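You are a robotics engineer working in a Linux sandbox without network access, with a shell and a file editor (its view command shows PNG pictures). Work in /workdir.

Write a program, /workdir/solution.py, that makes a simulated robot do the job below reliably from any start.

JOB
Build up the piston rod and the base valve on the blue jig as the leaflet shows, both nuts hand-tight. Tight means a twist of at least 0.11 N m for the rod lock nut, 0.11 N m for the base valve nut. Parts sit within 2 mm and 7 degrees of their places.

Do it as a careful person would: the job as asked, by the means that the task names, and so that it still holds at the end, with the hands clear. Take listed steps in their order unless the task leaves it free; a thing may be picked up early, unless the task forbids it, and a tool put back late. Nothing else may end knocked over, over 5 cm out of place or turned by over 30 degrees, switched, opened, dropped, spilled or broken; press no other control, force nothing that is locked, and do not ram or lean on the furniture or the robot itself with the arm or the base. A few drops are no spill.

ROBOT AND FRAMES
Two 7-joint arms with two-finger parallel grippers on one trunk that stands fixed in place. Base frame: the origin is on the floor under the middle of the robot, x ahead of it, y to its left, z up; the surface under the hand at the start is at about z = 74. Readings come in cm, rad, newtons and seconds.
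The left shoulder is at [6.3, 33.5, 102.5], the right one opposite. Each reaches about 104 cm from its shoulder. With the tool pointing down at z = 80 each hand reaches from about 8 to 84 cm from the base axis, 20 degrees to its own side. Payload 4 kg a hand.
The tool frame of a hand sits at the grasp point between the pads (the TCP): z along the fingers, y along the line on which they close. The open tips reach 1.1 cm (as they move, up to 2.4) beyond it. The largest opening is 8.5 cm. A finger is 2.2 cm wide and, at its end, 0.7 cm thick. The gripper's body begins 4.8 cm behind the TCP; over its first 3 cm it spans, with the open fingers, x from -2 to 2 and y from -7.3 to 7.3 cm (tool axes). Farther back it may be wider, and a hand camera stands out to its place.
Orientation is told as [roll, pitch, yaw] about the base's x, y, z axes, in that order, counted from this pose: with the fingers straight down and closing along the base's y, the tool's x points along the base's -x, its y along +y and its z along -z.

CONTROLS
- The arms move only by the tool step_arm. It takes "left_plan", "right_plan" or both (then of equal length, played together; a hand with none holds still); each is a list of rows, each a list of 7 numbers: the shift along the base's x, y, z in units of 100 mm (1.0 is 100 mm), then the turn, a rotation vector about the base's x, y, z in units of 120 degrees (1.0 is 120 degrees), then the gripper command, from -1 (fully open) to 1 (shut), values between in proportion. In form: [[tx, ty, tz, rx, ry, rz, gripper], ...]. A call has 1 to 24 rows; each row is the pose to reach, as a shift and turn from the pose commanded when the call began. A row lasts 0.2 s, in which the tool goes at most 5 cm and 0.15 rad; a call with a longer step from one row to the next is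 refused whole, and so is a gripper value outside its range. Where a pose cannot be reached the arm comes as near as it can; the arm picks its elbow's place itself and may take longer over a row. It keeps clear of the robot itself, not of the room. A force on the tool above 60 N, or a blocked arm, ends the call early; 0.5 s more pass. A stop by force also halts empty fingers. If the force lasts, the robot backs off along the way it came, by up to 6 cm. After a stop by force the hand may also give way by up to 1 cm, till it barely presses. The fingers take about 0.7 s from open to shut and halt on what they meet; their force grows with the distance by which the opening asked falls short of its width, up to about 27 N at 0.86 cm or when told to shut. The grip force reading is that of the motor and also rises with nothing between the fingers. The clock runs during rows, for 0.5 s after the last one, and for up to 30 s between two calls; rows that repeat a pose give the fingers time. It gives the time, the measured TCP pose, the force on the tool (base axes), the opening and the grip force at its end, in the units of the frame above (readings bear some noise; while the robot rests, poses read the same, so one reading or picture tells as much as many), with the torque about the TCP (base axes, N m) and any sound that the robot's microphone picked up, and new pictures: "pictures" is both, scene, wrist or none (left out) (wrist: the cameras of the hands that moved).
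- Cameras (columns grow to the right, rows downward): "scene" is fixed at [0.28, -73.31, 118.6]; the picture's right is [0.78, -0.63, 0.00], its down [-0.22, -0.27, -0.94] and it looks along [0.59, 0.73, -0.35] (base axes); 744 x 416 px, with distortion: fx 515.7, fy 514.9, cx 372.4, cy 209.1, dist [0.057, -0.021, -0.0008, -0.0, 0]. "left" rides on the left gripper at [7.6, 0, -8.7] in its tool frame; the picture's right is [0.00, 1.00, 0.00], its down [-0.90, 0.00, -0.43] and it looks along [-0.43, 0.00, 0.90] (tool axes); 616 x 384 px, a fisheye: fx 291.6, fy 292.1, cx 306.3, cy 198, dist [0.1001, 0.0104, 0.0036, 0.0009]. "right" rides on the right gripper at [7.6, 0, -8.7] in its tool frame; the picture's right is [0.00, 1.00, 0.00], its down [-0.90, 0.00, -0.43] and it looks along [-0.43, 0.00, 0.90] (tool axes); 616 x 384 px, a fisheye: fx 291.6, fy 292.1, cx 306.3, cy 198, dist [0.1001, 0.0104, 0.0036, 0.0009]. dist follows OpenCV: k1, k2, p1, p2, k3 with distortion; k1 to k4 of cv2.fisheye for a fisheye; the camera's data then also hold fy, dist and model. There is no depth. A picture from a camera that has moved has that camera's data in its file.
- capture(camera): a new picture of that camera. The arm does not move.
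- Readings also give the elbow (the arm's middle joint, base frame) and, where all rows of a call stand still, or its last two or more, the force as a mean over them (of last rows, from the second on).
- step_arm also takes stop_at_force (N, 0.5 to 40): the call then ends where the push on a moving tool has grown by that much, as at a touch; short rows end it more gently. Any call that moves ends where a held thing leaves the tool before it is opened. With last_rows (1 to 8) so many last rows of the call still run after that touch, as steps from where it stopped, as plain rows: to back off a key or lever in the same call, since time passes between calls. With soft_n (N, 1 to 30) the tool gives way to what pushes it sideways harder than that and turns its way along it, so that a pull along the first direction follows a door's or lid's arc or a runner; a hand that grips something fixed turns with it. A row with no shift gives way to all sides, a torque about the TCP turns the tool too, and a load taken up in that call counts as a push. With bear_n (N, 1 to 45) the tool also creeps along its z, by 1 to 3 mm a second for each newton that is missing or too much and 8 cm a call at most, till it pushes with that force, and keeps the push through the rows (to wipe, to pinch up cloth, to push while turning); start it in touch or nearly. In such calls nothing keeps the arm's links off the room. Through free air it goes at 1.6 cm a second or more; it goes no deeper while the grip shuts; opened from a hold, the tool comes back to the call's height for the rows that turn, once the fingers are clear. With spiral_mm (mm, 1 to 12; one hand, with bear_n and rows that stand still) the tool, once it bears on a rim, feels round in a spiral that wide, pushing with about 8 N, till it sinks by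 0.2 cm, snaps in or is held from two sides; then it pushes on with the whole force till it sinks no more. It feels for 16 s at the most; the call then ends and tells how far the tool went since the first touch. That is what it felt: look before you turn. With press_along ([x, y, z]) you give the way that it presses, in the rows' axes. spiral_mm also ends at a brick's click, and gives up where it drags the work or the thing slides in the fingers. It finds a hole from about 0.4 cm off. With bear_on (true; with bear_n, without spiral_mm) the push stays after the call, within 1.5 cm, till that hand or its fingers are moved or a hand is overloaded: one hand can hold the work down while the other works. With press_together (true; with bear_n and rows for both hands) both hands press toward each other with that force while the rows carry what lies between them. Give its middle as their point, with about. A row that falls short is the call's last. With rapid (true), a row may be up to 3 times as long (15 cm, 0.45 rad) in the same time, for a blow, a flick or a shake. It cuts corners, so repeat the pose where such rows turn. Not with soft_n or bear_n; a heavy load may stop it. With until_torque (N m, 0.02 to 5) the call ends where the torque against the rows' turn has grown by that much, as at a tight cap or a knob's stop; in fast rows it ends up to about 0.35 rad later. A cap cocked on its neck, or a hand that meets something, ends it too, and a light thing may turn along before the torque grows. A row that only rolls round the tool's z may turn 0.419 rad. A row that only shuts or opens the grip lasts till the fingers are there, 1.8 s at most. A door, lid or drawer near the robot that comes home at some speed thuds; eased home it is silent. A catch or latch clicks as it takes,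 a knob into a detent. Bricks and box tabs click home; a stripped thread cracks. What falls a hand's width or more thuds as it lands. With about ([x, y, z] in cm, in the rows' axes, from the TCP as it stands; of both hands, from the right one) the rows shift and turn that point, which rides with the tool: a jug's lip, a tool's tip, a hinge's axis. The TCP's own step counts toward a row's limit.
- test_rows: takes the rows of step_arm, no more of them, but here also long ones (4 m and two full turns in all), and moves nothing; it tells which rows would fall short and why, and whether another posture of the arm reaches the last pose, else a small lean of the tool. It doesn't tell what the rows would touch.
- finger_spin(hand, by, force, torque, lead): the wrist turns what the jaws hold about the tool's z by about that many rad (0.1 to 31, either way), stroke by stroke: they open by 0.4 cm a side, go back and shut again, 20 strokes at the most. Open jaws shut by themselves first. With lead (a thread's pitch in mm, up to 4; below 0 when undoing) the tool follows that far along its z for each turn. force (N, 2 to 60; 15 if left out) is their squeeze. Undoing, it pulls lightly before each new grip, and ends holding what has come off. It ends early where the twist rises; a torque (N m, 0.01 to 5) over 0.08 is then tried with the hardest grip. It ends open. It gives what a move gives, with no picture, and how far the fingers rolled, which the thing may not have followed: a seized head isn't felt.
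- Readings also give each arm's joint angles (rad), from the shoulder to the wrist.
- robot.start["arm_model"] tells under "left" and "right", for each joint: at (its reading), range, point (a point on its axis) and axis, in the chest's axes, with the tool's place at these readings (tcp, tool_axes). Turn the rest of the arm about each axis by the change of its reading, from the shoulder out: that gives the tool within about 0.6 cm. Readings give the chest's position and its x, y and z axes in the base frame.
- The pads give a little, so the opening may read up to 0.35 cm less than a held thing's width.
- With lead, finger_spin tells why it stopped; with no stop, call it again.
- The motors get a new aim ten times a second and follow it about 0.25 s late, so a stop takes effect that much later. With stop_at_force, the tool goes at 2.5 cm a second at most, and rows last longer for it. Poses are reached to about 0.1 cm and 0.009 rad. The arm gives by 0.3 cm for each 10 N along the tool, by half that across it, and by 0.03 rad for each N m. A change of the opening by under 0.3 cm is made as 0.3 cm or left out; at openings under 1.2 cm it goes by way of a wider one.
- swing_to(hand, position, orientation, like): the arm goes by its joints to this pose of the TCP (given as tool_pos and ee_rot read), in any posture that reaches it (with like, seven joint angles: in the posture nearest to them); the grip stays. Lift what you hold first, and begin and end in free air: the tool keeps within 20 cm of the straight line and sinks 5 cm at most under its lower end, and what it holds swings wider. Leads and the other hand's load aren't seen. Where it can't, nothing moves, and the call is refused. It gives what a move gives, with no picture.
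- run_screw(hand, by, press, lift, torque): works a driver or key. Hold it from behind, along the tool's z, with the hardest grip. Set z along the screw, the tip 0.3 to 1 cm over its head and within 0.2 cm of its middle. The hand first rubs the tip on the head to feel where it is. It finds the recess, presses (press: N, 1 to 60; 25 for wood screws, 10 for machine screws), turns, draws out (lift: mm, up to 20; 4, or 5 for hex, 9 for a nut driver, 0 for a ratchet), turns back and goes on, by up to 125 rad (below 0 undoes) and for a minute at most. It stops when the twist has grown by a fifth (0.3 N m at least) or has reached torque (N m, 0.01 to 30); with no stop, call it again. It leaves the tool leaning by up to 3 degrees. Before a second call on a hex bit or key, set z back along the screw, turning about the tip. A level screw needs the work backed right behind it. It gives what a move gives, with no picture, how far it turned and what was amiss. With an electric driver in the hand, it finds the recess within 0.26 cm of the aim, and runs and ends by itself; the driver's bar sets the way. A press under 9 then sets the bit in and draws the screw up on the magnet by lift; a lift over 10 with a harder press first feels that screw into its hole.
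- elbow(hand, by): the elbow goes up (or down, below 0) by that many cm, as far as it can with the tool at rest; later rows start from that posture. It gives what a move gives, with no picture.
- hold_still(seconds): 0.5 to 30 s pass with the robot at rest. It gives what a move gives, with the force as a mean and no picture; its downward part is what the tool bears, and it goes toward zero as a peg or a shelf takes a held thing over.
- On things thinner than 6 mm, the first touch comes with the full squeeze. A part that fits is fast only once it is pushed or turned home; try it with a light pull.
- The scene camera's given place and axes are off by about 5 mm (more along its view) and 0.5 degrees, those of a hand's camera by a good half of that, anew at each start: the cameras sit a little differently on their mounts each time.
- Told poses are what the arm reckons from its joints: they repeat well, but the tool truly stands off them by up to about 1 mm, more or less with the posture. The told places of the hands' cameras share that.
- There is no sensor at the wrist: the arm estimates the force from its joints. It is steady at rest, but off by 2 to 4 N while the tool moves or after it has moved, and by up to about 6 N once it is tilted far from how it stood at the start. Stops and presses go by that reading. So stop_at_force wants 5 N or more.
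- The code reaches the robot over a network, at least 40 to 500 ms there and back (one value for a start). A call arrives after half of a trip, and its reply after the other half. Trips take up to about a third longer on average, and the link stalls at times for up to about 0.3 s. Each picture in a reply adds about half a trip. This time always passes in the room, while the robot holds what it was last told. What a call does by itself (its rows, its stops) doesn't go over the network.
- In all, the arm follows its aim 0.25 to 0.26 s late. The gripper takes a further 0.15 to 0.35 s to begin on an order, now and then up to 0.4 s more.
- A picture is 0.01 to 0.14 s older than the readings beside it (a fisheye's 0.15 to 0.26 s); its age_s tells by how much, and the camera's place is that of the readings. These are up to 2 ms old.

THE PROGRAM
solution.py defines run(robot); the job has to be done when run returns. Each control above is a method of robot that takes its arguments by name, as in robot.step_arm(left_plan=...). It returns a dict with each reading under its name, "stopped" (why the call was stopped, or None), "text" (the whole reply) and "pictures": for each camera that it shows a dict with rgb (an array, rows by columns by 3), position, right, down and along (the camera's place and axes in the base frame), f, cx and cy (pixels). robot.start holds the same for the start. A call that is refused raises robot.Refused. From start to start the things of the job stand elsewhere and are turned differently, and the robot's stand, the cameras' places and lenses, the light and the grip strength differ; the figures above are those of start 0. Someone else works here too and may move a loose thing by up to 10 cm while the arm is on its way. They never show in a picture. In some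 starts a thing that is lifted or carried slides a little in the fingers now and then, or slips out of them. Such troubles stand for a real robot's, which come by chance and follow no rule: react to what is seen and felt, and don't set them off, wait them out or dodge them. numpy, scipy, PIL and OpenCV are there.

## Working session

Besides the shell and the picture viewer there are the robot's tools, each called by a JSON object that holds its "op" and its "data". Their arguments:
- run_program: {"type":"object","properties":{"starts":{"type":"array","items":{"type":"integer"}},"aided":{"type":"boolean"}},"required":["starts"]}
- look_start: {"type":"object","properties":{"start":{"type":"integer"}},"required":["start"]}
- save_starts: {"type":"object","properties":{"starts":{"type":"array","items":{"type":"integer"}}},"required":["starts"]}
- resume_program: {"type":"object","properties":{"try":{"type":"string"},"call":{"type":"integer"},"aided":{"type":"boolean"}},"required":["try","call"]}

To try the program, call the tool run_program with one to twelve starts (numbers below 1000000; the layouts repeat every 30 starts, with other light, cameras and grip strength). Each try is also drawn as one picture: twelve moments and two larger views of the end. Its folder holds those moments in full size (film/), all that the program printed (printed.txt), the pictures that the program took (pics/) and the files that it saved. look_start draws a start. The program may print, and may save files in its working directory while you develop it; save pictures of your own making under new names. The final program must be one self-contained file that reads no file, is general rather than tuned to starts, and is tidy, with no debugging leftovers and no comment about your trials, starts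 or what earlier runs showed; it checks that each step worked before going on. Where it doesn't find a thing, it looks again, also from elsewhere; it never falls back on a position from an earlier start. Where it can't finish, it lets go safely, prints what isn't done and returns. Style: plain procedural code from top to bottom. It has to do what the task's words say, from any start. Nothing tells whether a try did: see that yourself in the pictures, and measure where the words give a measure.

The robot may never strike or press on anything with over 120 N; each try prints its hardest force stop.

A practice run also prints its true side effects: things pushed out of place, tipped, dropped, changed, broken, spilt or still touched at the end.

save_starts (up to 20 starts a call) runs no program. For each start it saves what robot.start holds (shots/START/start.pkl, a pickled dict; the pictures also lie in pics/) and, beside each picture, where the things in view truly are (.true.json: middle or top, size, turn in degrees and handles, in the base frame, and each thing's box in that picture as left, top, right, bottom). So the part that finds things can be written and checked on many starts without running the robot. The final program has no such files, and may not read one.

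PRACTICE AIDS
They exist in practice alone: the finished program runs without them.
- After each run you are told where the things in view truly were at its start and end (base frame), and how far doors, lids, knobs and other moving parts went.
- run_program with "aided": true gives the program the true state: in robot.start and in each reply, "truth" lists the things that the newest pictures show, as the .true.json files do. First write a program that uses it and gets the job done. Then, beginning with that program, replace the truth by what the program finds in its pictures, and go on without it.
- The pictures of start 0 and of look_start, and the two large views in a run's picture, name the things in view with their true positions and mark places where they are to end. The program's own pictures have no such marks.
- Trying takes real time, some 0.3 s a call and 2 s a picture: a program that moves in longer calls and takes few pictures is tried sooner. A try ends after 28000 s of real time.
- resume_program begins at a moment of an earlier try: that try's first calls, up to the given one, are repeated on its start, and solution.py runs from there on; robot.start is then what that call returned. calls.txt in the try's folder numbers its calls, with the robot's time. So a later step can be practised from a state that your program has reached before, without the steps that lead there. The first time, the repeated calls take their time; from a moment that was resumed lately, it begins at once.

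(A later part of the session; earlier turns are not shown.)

```bash
cd /workdir/dev; wc -l p*.py; cat build.sh; cat p1_core.py
```

```text
  305 p1_core.py
  370 p2_see.py
  295 p3_plan.py
  450 p4_job.py
    4 pv.py
 1424 total
#!/bin/bash
cd /workdir/dev; if [ "$1" = final ]; then cat p[0-9]_*.py > ../solution.py; else cat p[0-9]_*.py tail.py $1 > ../solution.py; fi; python -m py_compile ../solution.py && wc -l ../solution.py
"""Builds up the piston rod and the base valve on the blue jig.

Lengths are in cm, angles in degrees. A pose is (x, y, z, azimuth, tilt): the fingers lean
by the tilt from straight down toward the azimuth, with the hand camera on the upper side.
"""
from collections import namedtuple
from itertools import product
from types import SimpleNamespace

import cv2
import numpy as np
from scipy import ndimage, optimize
from scipy.spatial.transform import Rotation

TABLE = 74.0
HOVER = TABLE + 5.5
TRAVEL = 106.0
CELL = 0.15
WIDE = 8.5
SIDE = {"left": 1, "right": -1}
CAMERA_PLACE = np.array([7.6, 0.0, -8.7])
CAMERA_AXES = np.array([[0, 1, 0], [-0.9026, 0, -0.4305], [-0.4305, 0, 0.9026]])
TOOL_AT_ZERO = np.diag([-1.0, 1.0, -1.0])
GREY = (0.35, 0.1, 0.0)

JIG_SIZE, BOARD_SIZE = (20.0, 9.0), (17.0, 11.0)
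JIG_TOP, SCREW_TOP, CLAMP_TOP, SHOULDER = TABLE + 1.2, TABLE + 1.42, TABLE + 4.2, TABLE + 15.6
BOARD_TOP, PEG_SEAT, PEG_TOP = TABLE + 0.8, TABLE + 1.9, TABLE + 3.1
PITCH, NUT_FLATS = 0.125, 1.7
NUDGES = [(0, 0)] + [(0.09, angle) for angle in (0, 180, 90, 270)] + [(0.16, angle) for angle in (45, 225, 135, 315, 0, 180, 90, 270)]

# What the parts go onto: how far along the jig it stands, its top, and the radii of the edges on that top.
POSTS = {"rod": (4.5, TABLE + 20.5, (0.2, 0.5)),
         "nest": (-5.5, TABLE + 4.15, (1.4, 1.75)),
         "bolt": (-5.5, TABLE + 7.65, (0.2, 0.45))}

# The pads take a part where it has this width, this far (lift) above its foot. From afar it is a spot:
# radius, tones of its rim, blueness of its core. From close by its top has the tones of face at the radius ring.
Part = namedtuple("Part", "size height width lift spot ring face")
PARTS = {
    "foam buffer": Part(3.4, 2.6, 3.4, 0.2, (2.08, 0.50, -0.38, 0.02, -0.40), 1.0, (0.51, -0.41, 0.20)),
    "striker cap": Part(4.4, 1.0, 4.4, 0.15, (2.55, 1.28, 0.10, -0.76, 0.05), 1.4, (1.36, 0.10, -0.84)),
    "rod seal": Part(3.6, 0.9, 3.6, 0.2, (1.88, 0.34, 0.12, -0.70, 0.05), 1.5, (0.35, 0.12, -0.93)),
    "guide bush": Part(4.2, 2.0, 2.8, 0.8, (2.22, 0.34, 0.13, 0.07, -0.02), 1.1, (0.34, 0.13, 0.0)),
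    "rebound bumper": Part(2.5, 1.0, 2.5, 0.15, (1.66, 0.87, -0.32, -0.21, -0.13), 0.95, (1.02, -0.54, -0.25)),
    "top-out spring": Part(2.2, 2.6, 2.2, 0.3, (1.47, -0.02, 0.59, -0.65, 0.59), 0.92, (-0.01, 0.68, -0.45)),
    "spring collar": Part(2.8, 0.8, 2.8, 0.15, (1.61, 0.37, 0.07, 0.44, 0.04), 1.0, (0.36, 0.07, 0.43)),
    "stop plate": Part(2.3, 0.5, 2.3, -0.4, (1.25, 0.36, 0.12, -0.05, 0.10), 0.8, (0.35, 0.12, -0.18)),
    "small disc": Part(1.9, 0.2, 1.9, -0.4, (1.05, 0.49, -0.28, -0.20, -0.05), 0.7, (0.56, -0.55, -0.45)),
    "large disc": Part(2.7, 0.2, 2.7, -0.4, (1.5, 0.0, 0.56, -0.25, 0.25), 0.9, (-0.07, 0.64, -0.43)),
    "banded piston": Part(3.2, 1.5, 3.2, 0.15, (1.88, 0.81, -0.26, -0.59, -0.30), 1.35, (0.88, -0.38, -0.61)),
    "spacer sleeve": Part(1.8, 1.0, 1.8, 0.15, (0.98, 0.24, 0.09, -0.88, 0.08), 0.65, (0.33, 0.12, -0.92)),
    "rod lock nut": Part(1.9, 1.2, 1.7, 0.2, (1.01, 0.29, 0.04, -0.21, 0.27), 0.52, (0.15, 0.46, -0.37)),
    "valve bolt": Part(1.9, 4.1, 0.8, 1.0, (1.05, 0.35, -0.15, -0.18, -0.14), 0.68, (0.40, -0.20, -0.25)),
    "valve body": Part(3.6, 1.1, 3.6, 0.15, (1.89, 0.37, 0.08, -0.21, 0.09), 1.5, (0.36, 0.08, -0.20)),
    "cone spring": Part(2.05, 1.2, 1.9, 0.17, (1.36, 0.56, 0.55, -0.48, 0.31), 0.8, (0.80, 0.80, -0.56)),
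    "base valve nut": Part(1.9, 0.85, 1.7, 0.15, (0.98, 0.32, 0.08, -0.07, 0.08), 0.62, (0.34, 0.09, -0.08)),
}

# Parts that have a right way up: how high their widest section is, and their widths just above it and at the top.
ONE_WAY = {"foam buffer": (1.1, 3.1, 2.6), "striker cap": (0.5, 3.9, 3.9), "rod seal": (0.9, 3.6, 3.6),
           "guide bush": (0.6, 2.8, 2.8), "rod lock nut": (0.8, 1.45, 1.45), "valve bolt": (0.7, 0.8, 0.8),
           "cone spring": (0.1, 2.2, 1.6)}

# How far from upright the tapered parts lean when they lie on their side, and the parts that give in a grip.
ON_SIDE = {"guide bush": 116, "cone spring": 104, "valve bolt": 99}
SOFT = ("foam buffer", "rod seal")

# Rings that show on a part's top alone: their radius, a plain radius beside them, and which tone differs by how much.
MARKS = {"striker cap": (1.9, 1.6, 2, -0.18), "rod seal": (1.1, 1.45, 2, 0.4), "rod lock nut": (0.45, 0.75, 1, 0.6)}

# The leaflet's steps: the part, what it goes onto, and how high over the bench its foot comes to lie.
STEPS = [("foam buffer", "rod", 4.2), ("striker cap", "rod", 6.8), ("rod seal", "rod", 7.8),
         ("guide bush", "rod", 8.7), ("rebound bumper", "rod", 10.7), ("top-out spring", "rod", 11.7),
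         ("spring collar", "rod", 14.25), ("stop plate", "rod", 15.65), ("small disc", "rod", 16.2),
         ("large disc", "rod", 16.4), ("banded piston", "rod", 16.65), ("large disc", "rod", 18.2),
         ("small disc", "rod", 18.45), ("spacer sleeve", "rod", 18.7), ("rod lock nut", "rod", 19.7),
         ("valve bolt", "nest", 3.55), ("valve body", "bolt", 4.35), ("large disc", "bolt", 5.5),
         ("cone spring", "bolt", 5.7), ("base valve nut", "bolt", 6.9)]

now = SimpleNamespace()


# ---------------------------------------------------------------- moving

def heading(angle):
    return np.array([np.cos(np.radians(angle)), np.sin(np.radians(angle))])


def wrap(angle, period=360):
    return (angle + period / 2) % period - period / 2


def tool_axes(azimuth, tilt):
    turn = Rotation.from_euler("ZY", [azimuth, -tilt], degrees=True)
    return turn.as_matrix() @ np.diag([1.0, -1.0, -1.0])


def measured_axes(hand):
    return Rotation.from_euler("xyz", now.reply[hand + "_ee_rot"]).as_matrix() @ TOOL_AT_ZERO


def pose_of(hand):
    axes = measured_axes(hand)
    azimuth = np.degrees(np.arctan2(axes[0, 1], -axes[1, 1]))
    tilt = np.degrees(np.arctan2(axes[2, 0], -axes[2, 2]))
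    return np.array([*now.reply[hand + "_tool_pos"], azimuth, tilt])


def opening(hand):
    return now.reply[hand + "_gripper_width"]


def shifted(pose, dx=0.0, dy=0.0, dz=0.0):
    return np.array(pose, float) + [dx, dy, dz, 0, 0]


def at_height(pose, z):
    return shifted(pose, dz=z - pose[2])


def pose_with(point, place, azimuth, tilt):
    """The pose that puts this point of the tool's frame at this place."""
    return np.array([*(place - tool_axes(azimuth, tilt) @ point), azimuth, tilt])


def line_through(poses, step, turn):
    """Poses at most a step and a turn apart, along straight lines from the first pose through the others."""
    path, pose = [], poses[0]
    for target in poses[1:]:
        way = np.array(target, float) - pose
        way[3] = wrap(way[3])
        count = int(max(1, np.ceil(np.linalg.norm(way[:3]) / step), np.ceil(np.hypot(*way[3:]) / turn)))
        path += [pose + way * (k + 1) / count for k in range(count)]
        pose = path[-1]
    return path


def note(hand, reply, wanted=None):
    """Keeps a reply, and the pose from which the hand's next rows count: its readings scatter round that pose."""
    now.reply = reply
    place, axes = np.array(reply[hand + "_tool_pos"]), measured_axes(hand)
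    if wanted is not None and np.abs(wanted[:3] - place).max() < 0.12:
        turn = Rotation.from_matrix(tool_axes(*wanted[3:]) @ axes.T).as_rotvec()
        place, axes = place + 0.7 * (wanted[:3] - place), Rotation.from_rotvec(0.7 * turn).as_matrix() @ axes
    now.aim[hand] = place, axes


def rows_for(hand, poses):
    place, axes = now.aim[hand]
    rows = []
    for pose in poses:
        turn = Rotation.from_matrix(tool_axes(*pose[3:]) @ axes.T).as_rotvec() / np.radians(120)
        rows.append([float(v) for v in (*(pose[:3] - place) / 10, *turn, now.grip[hand])])
    return rows


def set_width(hand, width):
    now.grip[hand] = float(np.clip(1 - width / 4.27, -1, 1))


def jaws(hand, width):
    set_width(hand, width)
    now.reply = now.robot.step_arm(**{hand + "_plan": [[0, 0, 0, 0, 0, 0, now.grip[hand]]] * 3})


def move(hand, *targets, step=4.5, width=None, hold=0):
    """Goes through the poses in straight lines; tells whether the last one was reached."""
    if width is not None:
        set_width(hand, width)
    path = line_through([pose_of(hand), *targets], step, 7.5)
    path += path[-1:] * hold
    while path:
        part, path = path[:24], path[24:]
        try:
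            note(hand, now.robot.step_arm(**{hand + "_plan": rows_for(hand, part)}), part[-1])
        except now.robot.Refused:
            return False
        miss = pose_of(hand) - part[-1]
        if now.reply["stopped"] or np.abs(miss[:3]).max() > 0.5 or np.abs(wrap(miss[3:])).max() > 2.5:
            return False
    return True


def lower(hand, pose, step, force):
    """Goes straight down to the pose; tells whether it got there without a touch."""
    over = at_height(pose, pose_of(hand)[2])
    path = line_through([pose_of(hand), over], 3, 5)[:-1] + line_through([over, pose], step, 5)
    for first in range(0, len(path), 24):
        part = path[first:first + 24]
        reply = now.robot.step_arm(**{hand + "_plan": rows_for(hand, part)}, stop_at_force=force)
        note(hand, reply, at_height(pose, reply[hand + "_tool_pos"][2]) if reply["stopped"] else part[-1])
        if reply["stopped"]:
            return False
    return True


def arm_posture(hand, pose):
    """Joint angles with the elbow straight up, the wrist's distance from the shoulder, and the elbow."""
    side, axes, upper, fore = SIDE[hand], tool_axes(*pose[3:]), 42.1, 31.4
    shoulder = np.array([6.0, 33.0 * side, 102.5])
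    wrist = np.array(pose[:3]) - 31.0 * axes[:, 2] - shoulder
    span, plane = np.linalg.norm(wrist), np.arctan2(wrist[1], wrist[0])
    bend = np.arccos(np.clip((span ** 2 - upper ** 2 - fore ** 2) / (2 * upper * fore), -1, 1))
    lean = np.arccos(wrist[2] / span) - np.arctan2(fore * np.sin(bend), upper + fore * np.cos(bend))
    rest = Rotation.from_euler("ZY", [plane, lean + bend]).as_matrix().T @ axes @ np.diag([-1.0, -1.0, 1.0])
    roll, pitch, spin = np.arctan2(rest[1, 2], rest[0, 2]), np.arccos(np.clip(rest[2, 2], -1, 1)), np.arctan2(rest[2, 1], -rest[2, 0])
    if abs(roll) > np.pi / 2:
        roll, pitch, spin = wrap(roll + np.pi, 2 * np.pi), -pitch, wrap(spin + np.pi, 2 * np.pi)
    elbow = shoulder + upper * np.array([np.sin(lean) * np.cos(plane), np.sin(lean) * np.sin(plane), np.cos(lean)])
    return np.array([-side * plane, lean, 0, bend, side * roll, pitch, side * spin]), span, elbow


def swing(hand, pose):
    """Goes by the joints to a pose in free air, ending with the elbow up."""
    orientation = Rotation.from_matrix(tool_axes(*pose[3:]) @ TOOL_AT_ZERO).as_euler("xyz")
    try:
        note(hand, now.robot.swing_to(hand=hand, position=[float(v) for v in pose[:3]], orientation=orientation.tolist(),
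                                      like=arm_posture(hand, pose)[0].tolist()), pose)
    except now.robot.Refused:
        return False
    return np.abs(pose_of(hand)[:3] - pose[:3]).max() < 1


def roll(hand, angle):
    """Turns the hand about its fingers' axis, counterclockwise as seen from above."""
    axis, count = -measured_axes(hand)[:, 2], int(abs(angle) / 20) + 1
    rows = [[0, 0, 0, *(float(v) for v in axis * angle / 120 * (k + 1) / count), now.grip[hand]] for k in range(count)]
    note(hand, now.robot.step_arm(**{hand + "_plan": rows}))


def entry_over(hand, pose):
    """A pose at travel height over this one, drawn toward the shoulder as far as the reach needs."""
    entry = at_height(pose, max(TRAVEL, pose[2]))
    inward = np.array([6, 33 * SIDE[hand]]) + 31 * tool_axes(*pose[3:])[:2, 2] - pose[:2]
    for _ in range(25):
        if arm_posture(hand, entry)[1] < 71:
            break
        entry = shifted(entry, *inward / np.linalg.norm(inward))
    return entry


def rise(hand):
    pose = pose_of(hand)
    if pose[2] < TRAVEL - 1:
        move(hand, at_height(pose, min(pose[2] + 4, TRAVEL)), entry_over(hand, pose))


def rest_pose(hand):
    return np.array([30, 52 * SIDE[hand], 110, 0, 10.0])


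def park(hand):
    if np.linalg.norm(pose_of(hand)[:3] - rest_pose(hand)[:3]) > 3:
        rise(hand)
        if not swing(hand, rest_pose(hand)):
            move(hand, rest_pose(hand))


def travel(hand, pose):
    """Clears the other hand away and goes to a pose at travel height."""
    park("left" if hand == "right" else "right")
    rise(hand)
    if swing(hand, pose) or swing(hand, pose):
        return True
    park(hand)
    return swing(hand, pose) or move(hand, pose)


# ---------------------------------------------------------------- cameras

def mounted(view, mount):
    """The view with its camera placed by the tool's pose and a correction of the mount."""
    axes = CAMERA_AXES @ Rotation.from_rotvec(mount[3:]).as_matrix().T @ view["tool"].T
    return dict(view, axes=axes, place=view["tcp"] + view["tool"] @ (CAMERA_PLACE + mount[:3]))


def tones(rgb):
    """Redness, blueness and lightness of each pixel as logarithms, counted from the green bench's."""
    logs = np.log(cv2.GaussianBlur(rgb.astype(np.float32), (0, 0), 0.6) + 12)
    tone = np.dstack([logs[..., 0] - logs[..., 1], logs[..., 2] - logs[..., 1], logs[..., 1]])
    bench = (tone[..., 0] < -0.2) & (np.abs(tone[..., 1]) < 0.3) & (tone[..., 2] > 4)
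    return tone - (np.median(tone[bench], axis=0) if bench.sum() > 500 else np.float32([-0.4, -0.1, 4.9]))


def look(hand):
    now.reply = now.robot.step_arm(**{hand + "_plan": [[0, 0, 0, 0, 0, 0, now.grip[hand]]]}, pictures="wrist")
    view = dict(now.reply["pictures"][hand], hand=hand, tool=measured_axes(hand), opening=opening(hand),
                tcp=np.array(now.reply[hand + "_tool_pos"]))
    view["tone"] = tones(view["rgb"])
    return mounted(view, now.mount[hand])


def project(view, points):
    local = (np.asarray(points, float) - view["place"]) @ view["axes"].T
    off = np.hypot(local[..., 0], local[..., 1]) + 1e-9
    angle = np.arctan2(off, local[..., 2])
    scale = angle * np.polyval([*view["dist"][3::-1], 1], angle ** 2) / off
    return local[..., :2] * scale[..., None] * [view["f"], view["fy"]] + [view["cx"], view["cy"]]


def camera_over(x, y, z, azimuth, tilt):
    """The pose that puts the hand's camera at this place."""
    return pose_with(CAMERA_PLACE, np.array([x, y, z]), azimuth, tilt)
```

```bash
cd /workdir/dev; sed -n 1,480p p4_job.py
```

```text
# ---------------------------------------------------------------- taking stock

def survey(shift=0):
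    """Pictures of the whole bench from above, from the same places as at first unless a shift is given."""
    shift, views, now.surveyed_for = now.vantage + shift, [], now.todo[0]
    for hand, side in SIDE.items():
        poses = [camera_over(x + shift, side * (y + shift), 117, 0, tilt) for x, y, tilt in
                 ((34, 38, 15), (55, 38, 18), (76, 38, 32), (76, 12, 32), (55, 12, 18), (34, 12, 15))]
        travel(hand, poses[0])
        for pose in poses:
            move(hand, pose, width=WIDE)
            views.append(look(hand))
    return views


def bench_map(views):
    grid = level_grid((62, 0), (42, 70), CELL, TABLE + 0.6)
    return (*fused(views, grid, post_columns() if now.jig else ()), grid)


def calibrate(hand):
    """Finds the mount of this hand's camera, and the jig's exact place, from several views of the jig."""
    ahead = np.degrees(np.arctan2(now.jig[0][1] - 33 * SIDE[hand], now.jig[0][0] - 6))
    views = []
    for extra in (0, 4):
        poses = [camera_over(*now.jig[0] - (back + extra) * heading(ahead + turn), z, ahead + turn, tilt + 2 * extra)
                 for back, z, turn, tilt in ((2, 119, 0, 25), (6, 111, -70, 28), (2, 111, 0, 12), (6, 111, 70, 28), (6, 111, 0, 45))]
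        travel(hand, entry_over(hand, poses[0]))
        for pose in poses:
            if np.isfinite(strain(hand, pose)):
                move(hand, pose, width=WIDE)
                views.append(look(hand))
        fit = fit_mount(views)
        if fit is not None:
            now.mount[hand], now.jig = fit
            now.jig_for[hand] = now.jig
            return True
    return False


def new_thing(name, xy, foot, lean):
    """A loose part; its lean is 0 when it stands upright, and None while that is not known."""
    return SimpleNamespace(name=name, xy=xy, foot=foot, lean=lean, toward=0.0, corner=None, barred=[],
                           inspected=False, moves=0)


def forget(thing):
    now.things = [other for other in now.things if other is not thing]


def rule_out(thing):
    now.not_there.append((thing.name, thing.xy))
    forget(thing)


def times_missed(name, xy):
    return sum(name == other and np.linalg.norm(xy - place) < 1.5 for other, place in now.not_there)


def named(name):
    return [thing for thing in now.things if thing.name == name]


def known_as(name, xy, foot):
    """The thing of this name that was at this place before, or None."""
    return next((thing for thing in named(name) if np.linalg.norm(thing.xy - xy) < 0.9
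                 and (thing.foot == PEG_SEAT) == (foot == PEG_SEAT)), None)


def unlikeness(name, xy, foot, looks):
    """What speaks against a spot being this part; a fallen one may look quite other, and a place searched in vain comes last."""
    cost, misses = np.nansum(((looks - PARTS[name].spot) / [0.13, 0.07, 0.07, 0.17, 0.1]) ** 2), times_missed(name, xy)
    if foot == PEG_SEAT:
        return cost + 99 * (PARTS[name].lift > 0) + 12 * misses - 8 * (known_as(name, xy, foot) is not None)
    patch = np.isnan(looks[0])
    cost = min(cost + 6 * (PARTS[name].lift < 0) + 12 * patch, 18 + 4 * patch + np.log1p(cost))
    return min(cost + 12 * misses, 27 + 2 * misses + cost / 50) - 8 * (known_as(name, xy, foot) is not None)


def take_stock(views):
    """Finds the leaflet and the disc board, and tells apart the parts that are still to be fitted."""
    views = [mounted(view, now.mount[view["hand"]]) for view in views]
    tone, seen, grid = bench_map(views)
    bench, first = bare_bench(tone, seen), now.first_map is None
    now.leaflet = now.leaflet or find_leaflet(bench, grid)
    now.board = find_plate(bare_board(tone, seen), grid, BOARD_SIZE) or now.board
    if now.board is None or now.leaflet is None:
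        return False
    now.first_map = tone if first else now.first_map
    spots = [(xy, TABLE, looks) for xy, looks in small_things(tone, seen, bench, grid)]
    spots += [(xy, float(ground(xy)), np.r_[np.nan, tones, np.nan]) for xy, tones in new_patches(tone, seen, bench, grid)
              if all(np.linalg.norm(xy - other) > looks[0] + 0.5 for other, _, looks in spots)]
    spots += [(peg, PEG_SEAT, np.r_[np.nan, peg_tones(views, peg), np.nan]) for peg in pegs()
              if all(np.linalg.norm(peg - xy) > 1.5 for xy in now.bare_pegs)]
    names = [step[0] for step in now.todo]
    costs = np.array([[unlikeness(name, *spot) for name in names] for spot in spots])
    found = [(names[j], *spots[i][:2]) for i, j in zip(*optimize.linear_sum_assignment(np.minimum(costs, 30))) if costs[i, j] < 30]
    now.things = [known_as(name, xy, foot) or new_thing(name, xy, foot, 0 if first or foot == PEG_SEAT else None)
                  for name, xy, foot in found]
    return True


def get_bearings():
    for now.vantage in (0, -4, 3):
        views, now.jig = survey(), None
        tone, _, grid = bench_map(views)
        now.jig = find_jig(tone, grid)
        if now.jig is not None and calibrate("right") and calibrate("left") and take_stock(views):
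            return True
    return False


def sight(hand, step, azimuth, tilt):
    """Where the top of the step's post is for this hand, as seen from straight above in its working posture."""
    along, top, radii = POSTS[step[1]]
    key = hand, step[1], round(azimuth / 10), tilt
    if key not in now.sighted:
        xy = on_plate(now.jig_for[hand], along, 0)
        pose = pose_for(xy, top + 2.3, azimuth, tilt, 2)
        arrived = travel(hand, entry_over(hand, above(xy, pose)))
        for _ in range(4):
            if not (arrived and move(hand, above(xy, pose), width=5, hold=2)):
                return xy
            xy, before = round_centre(look(hand), [*xy, top], *radii, 0.12)[:2], xy
            if np.linalg.norm(xy - before) < 0.035:
                break
        now.sighted[key] = xy
    return now.sighted[key]


def inspect(thing):
    """Looks at a thing from close by and from several sides to tell how it lies; forgets it if it is not there."""
    (hand, poses), name, views = choose_views(thing.xy), thing.name, []
    if poses and len(thing.barred) < 4 and travel(hand, entry_over(hand, poses[0])):
        views = [look(hand) for pose in poses if move(hand, poses[0], pose, width=WIDE, hold=1)]
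        move(hand, poses[0], entry_over(hand, poses[0]))
    columns = [(other.xy, PARTS[other.name].size / 2 + 0.1, other.foot + PARTS[other.name].height)
               for other in now.things if other.lean == 0 and np.linalg.norm(other.xy - thing.xy) > 1]
    least = 0.42 if times_missed(name, thing.xy) or ground(thing.xy) == BOARD_TOP else 0.54
    lie = fit_outline(views, name, thing.xy, columns + post_columns(), least) if views else None
    if lie is None:
        rule_out(thing)
        return
    xy, toward, lean = lie
    if thing.foot == PEG_SEAT and np.linalg.norm(xy - thing.xy) < 1.3:
        thing.lean, thing.inspected = 0, True
        return
    if lean > (135 if name in MARKS else 180 if name in ONE_WAY else 90):
        toward, lean = toward + 180, 180 - lean
    if lean < 15 or lean > 165:
        lean = 0 if lean < 15 and (name not in MARKS or shows_mark(views, name, xy)) else 180
    if np.linalg.norm(xy - thing.xy) > 0.5:
        thing.barred = []
    thing.xy, thing.foot, thing.toward, thing.lean, thing.corner, thing.inspected = xy, float(ground(xy)), toward, lean, None, True


# ---------------------------------------------------------------- taking a part

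def place_in_hand(plan, view):
    """Where the held part's axis and foot belong."""
    place = view["tcp"] + view["tool"] @ plan.point
    return place[:2], place[2] - plan.lift


def holds(plan):
    """Whether the part is between the fingers; the cone spring's light grip tells nothing, so its purple is looked for."""
    if plan.thing.name == "cone spring" and plan.thing.lean == 0:
        view = look(plan.hand)
        xy, foot = place_in_hand(plan, view)
        return (rings(view, [*xy, foot + 0.6], (0.6, 0.7, 0.8, 0.9, 1.0))[..., :2] > 0.4).all(axis=-1).mean() > 0.4
    return max(plan.width - 0.75, 0.12) < opening(plan.hand) < plan.width + 0.45


def strangers_near(view, thing):
    grid = level_grid(thing.xy, (12, 12), CELL, TABLE + 0.6)
    tone, seen = sample(view, grid, post_columns())
    places = [xy for xy, _ in small_things(tone, seen, bare_bench(tone, seen), grid) if np.linalg.norm(xy - thing.xy) < 7]
    return any(min(np.linalg.norm(xy - known.xy) for known in now.things) > 1.5 for xy in places)


def wedge(hand, grip):
    """Slides the pads down the cone spring's flanks till they bear lightly, as a squeeze would shoot it out."""
    free = opening(hand)
    for height in np.arange(0.35, -0.18, -0.05):
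        lower(hand, shifted(grip, dz=height), 0.2, 12)
        if now.reply[hand + "_finger_force"] >= 1.2 or opening(hand) > free + 0.07:
            return


def grasp(plan, hover, grip):
    """Goes down over the thing, takes it between the fingers and lifts it; tells whether it came along."""
    hand, thing, width = plan.hand, plan.thing, plan.width
    cone, thin = thing.name == "cone spring" and thing.lean == 0, plan.lift == 0
    if move(hand, hover, width=width + plan.spare, hold=4) and lower(hand, shifted(grip, dz=0.6), 0.4, 9):
        if cone:
            wedge(hand, grip)
        else:
            if thin:
                lower(hand, shifted(grip, dz=-0.4), 0.05, 5)
            elif not lower(hand, grip, 0.15, 9):
                move(hand, shifted(pose_of(hand), dz=0.1))
            jaws(hand, max(width - 1, 0))
            if not holds(plan):
                jaws(hand, width + plan.spare)
        move(hand, shifted(grip, dz=2), step=0.3)
    move(hand, hover, step=1.5)
    if holds(plan):
        forget(thing)
        now.bare_pegs += [thing.xy] * (thing.foot == PEG_SEAT)
        return True
    thing.lean = None
    thing.barred.append((hand, grip))
    return False


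def take(plan):
    """Makes sure of the planned thing from close by and lifts it; where it is not as planned, notes that instead."""
    thing, hand, (entry, viewing) = plan.thing, plan.hand, plan.way[:2]
    if not (travel(hand, entry) and move(hand, viewing, width=plan.width + 3, hold=1)):
        thing.barred.append((hand, viewing))
        return False
    view, crowded = look(hand), False
    xy = thing.xy + offset_of(view, thing.name, thing.xy, thing.foot, 0.84)
    shift, thing.xy = np.linalg.norm(xy - thing.xy), xy
    if not thing.inspected and face_share(view, thing.name, xy, thing.foot) < 0.7:
        thing.lean = None
    elif now.surveyed_for is not now.todo[0] and strangers_near(view, thing):
        crowded = True
    elif thing.name.endswith(("nut", "bolt")) and thing.corner is None:
        thing.corner = corner_heading(view, [*xy, thing.foot + 0.7], 0.92)
    elif shift < 0.6 and grasp(plan, *way_to_bench(hand, thing, plan.point, plan.take, plan.tilt)[2:]):
        return True
    move(hand, viewing, entry)
    if crowded:
        take_stock(survey())
    return False


def carry(plan, goal):
    """Takes the held part to a pose, low over the bench where such a way is free; tells whether the hand got there."""
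    hand = plan.hand
    way = way_between(hand, pose_of(hand), goal, plan.width, PARTS[plan.thing.name].size / 2)
    if way is not None and move(hand, *way, step=3, hold=1):
        return True
    return holds(plan) and travel(hand, entry_over(hand, goal)) and move(hand, goal, step=3, hold=1)


def set_down(plan):
    """Lays the held part on a free place of the bench, or back where it was if there is none."""
    hand, back = plan.hand, (plan.thing, [plan.way[0], *plan.way[-2:]])
    thing, (entry, hover, down) = choose_place(plan) or back
    carry(plan, hover)
    if not holds(plan):
        take_stock(survey())
        return
    if lower(hand, shifted(down, dz=1), 0.4, 9):
        lower(hand, down, 0.1, 6)
    jaws(hand, plan.width + 1.2)
    move(hand, hover, entry, step=2)
    thing.lean, thing.moves = None if plan.lift is None else 0, plan.thing.moves + 1
    now.things.append(thing)
    now.surveyed_for = None


def turn_over(thing):
    """Tries to lay a thing, however it lies, upright on a free place."""
    plan = choose_turn(thing)
    if plan is None:
        rule_out(thing)
    elif not travel(plan.hand, plan.way[0]):
        thing.barred.append((plan.hand, plan.way[0]))
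    elif grasp(plan, *plan.way[1:]):
        set_down(plan)


def stand_up(name):
    """Sees to it that a part of this name is known to stand upright; tells whether that came about."""
    shifts = [0, 0, -4, 0, 3, 0, -4, 0, 3]
    for _ in range(32):
        things = named(name)
        if any(thing.lean == 0 for thing in things):
            return True
        if not things and not shifts:
            break
        if not things:
            take_stock(survey(shifts.pop(0)))
        elif things[0].lean is None:
            inspect(things[0])
        else:
            turn_over(things[0])
    return False


# ---------------------------------------------------------------- fitting a part

def offset_in_hand(plan):
    """How far the held part's middle lies from its place between the pads."""
    view, name = look(plan.hand), plan.thing.name
    return offset_of(view, name, *place_in_hand(plan, view), 0 if name == "valve bolt" else 0.6)


def held_at(plan, foot, shift=0.0, twist=0.0):
    """The pose that has the held part on its post's axis, with its foot at this height."""
    return pose_for(plan.post + shift, foot + plan.lift, plan.put + twist, plan.tilt, plan.width)


def ease_past(plan, ledge, lowest, hexagon):
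    """Lowers the held part slowly past a ledge; where it catches, lifts it and tries a little to the side."""
    end = max(ledge - 0.7, lowest)
    for count, (radius, angle) in enumerate(NUDGES):
        shift, twist = radius * heading(plan.put + angle), hexagon * (0, 5, -5)[count % 3]
        move(plan.hand, at_height(pose_of(plan.hand), held_at(plan, ledge + 0.35)[2]), held_at(plan, ledge + 0.35, shift, twist))
        lower(plan.hand, held_at(plan, end, shift, twist), 0.08, 7)
        if pose_of(plan.hand)[2] < held_at(plan, end)[2] + 0.2:
            plan.post, plan.put = plan.post + shift, plan.put + twist
            return True
    return False


def thread_on(plan, step):
    """Slides the held part down its post, with care at the tip and at the rod's shoulder; tells whether it got to its seat."""
    lowest = release_height(step) - plan.lift
    if step[0] in SOFT:
        jaws(plan.hand, plan.width - 0.3)
    for ledge in [POSTS[step[1]][1]] + [SHOULDER] * (step[1] == "rod" and lowest < SHOULDER):
        lower(plan.hand, held_at(plan, ledge + 0.35), 0.45, 10)
        if not ease_past(plan, ledge, lowest, step[1] == "nest"):
            return False
    any(lower(plan.hand, held_at(plan, lowest), 0.4, force) for force in (10, 10, 16))
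    return pose_of(plan.hand)[2] < held_at(plan, lowest)[2] + 0.4


def run_down(hand, start, way):
    """Turns the nut stroke by stroke; it is tight when, at the end of its way, it forces the shut jaws apart (0.2 N m or more)."""
    sunk = 0.0
    for _ in range(32):
        jaws(hand, 0)
        if opening(hand) < NUT_FLATS - 0.3:
            return False
        free = opening(hand) < NUT_FLATS + 0.1
        move(hand, shifted(start, dz=-sunk - PITCH / 3))
        for _ in range(3):
            roll(hand, -40)
            if free and opening(hand) > NUT_FLATS + 0.1 and sunk > way - 0.35:
                return True
        sunk = min(sunk + PITCH / 3, way + 0.1)
        jaws(hand, NUT_FLATS + 1)
        roll(hand, wrap(start[3] - pose_of(hand)[3]))
    return False


def screw_on(plan, step):
    """Sets the held nut on the thread, or takes it up there if it has slipped, and runs it down; tells whether it came tight."""
    hand, top = plan.hand, POSTS[step[1]][1]
    move(hand, held_at(plan, top + 0.4))
    touched = holds(plan) and not lower(hand, held_at(plan, top - 0.55), 0.05, 5)
    if not holds(plan):
        jaws(hand, NUT_FLATS + 1)
        lower(hand, held_at(plan, top), 0.1, 7)
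    elif not touched or pose_of(hand)[2] > held_at(plan, top + 0.3)[2]:
        return False
    return run_down(hand, at_height(held_at(plan, top), pose_of(hand)[2]), top - TABLE - step[2])


def is_gone(name):
    """Whether a new search of the bench shows fewer parts of this name than were still to be fitted."""
    take_stock(survey())
    for thing in named(name):
        if thing.lean is None:
            inspect(thing)
    return len(named(name)) < sum(step[0] == name for step in now.todo)


def put_on(plan, step):
    """Carries the held part to its post and fits it; tells whether it is in its place."""
    hand, name, axis = plan.hand, plan.thing.name, plan.post
    entry, short, over, _ = way_to_post(hand, step, axis, plan.put, plan.tilt)
    arrived = carry(plan, short)
    if not holds(plan):
        take_stock(survey())
        return False
    offset = offset_in_hand(plan)
    if not arrived or np.linalg.norm(offset) > 0.55:
        set_down(plan)
        return False
    plan.post = axis - offset
    move(hand, at_height(held_at(plan, TABLE), over[2]), step=1.5, hold=1)
    done = screw_on(plan, step) if name.endswith("nut") else thread_on(plan, step)
    held = name.endswith("nut") and done or holds(plan)
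    if held and not done:
        move(hand, over, step=0.5)
        move(hand, short)
        set_down(plan)
        return False
    jaws(hand, plan.width + 1.2)
    clear = shifted(over, dz=0.5) if plan.tilt < 15 else shifted(pose_of(hand), dz=0.3)
    move(hand, clear, shifted(clear, *-6 * heading(plan.put), 0.5), step=1.5)
    seen = face_share(look(hand), name, axis, TABLE + step[2], glare=1.4) > 0.25
    move(hand, short, entry)
    if held and seen:
        return True
    return is_gone(name) and (held or seen and not name.endswith("nut"))


def fit(step):
    """Does one step of the leaflet; a part that no hand can take as the step needs is first moved to where one can."""
    for _ in range(20):
        if not stand_up(step[0]):
            return False
        things = [thing for thing in named(step[0]) if thing.lean == 0]
        direct = choose(things, tilts_for(step), step)
        plan = direct or choose(things, (0, 7, 38) if step[0] == "cone spring" else (38, 30, 46, 22, 54, 14, 7, 0))
        if plan is None:
            turn_over(things[0])
            continue
        now.hand, plan.post = plan.hand, direct and sight(plan.hand, step, plan.put, plan.tilt)
        if take(plan):
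            if not direct:
                set_down(plan)
            elif put_on(plan, step):
                return True
            elif step[0] == "valve body" and not secure_bolt():
                break
    return False


def secure_bolt():
    """Fits the bolt again if it has been knocked out of its nest; tells whether it is in there."""
    now.todo.insert(0, now.done.pop())
    if not (is_gone("valve bolt") or fit(now.todo[0])):
        return False
    now.done.append(now.todo.pop(0))
    return True


def run(robot):
    now.robot, now.hand, now.aim = robot, None, {}
    for hand in SIDE:
        note(hand, robot.start)
    now.grip, now.mount = {hand: -1.0 for hand in SIDE}, {hand: np.zeros(6) for hand in SIDE}
    now.todo, now.done, now.things, now.not_there, now.bare_pegs = list(STEPS), [], [], [], []
    now.jig, now.leaflet, now.board, now.first_map, now.sighted, now.jig_for = None, None, None, None, {}, {}
    if get_bearings():
        while now.todo and fit(now.todo[0]):
            now.done.append(now.todo.pop(0))
    for hand in SIDE:
        park(hand)
    print("Not fitted: " + ", ".join(step[0] for step in now.todo) if now.todo else "All parts are fitted and both nuts are tight.")
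```

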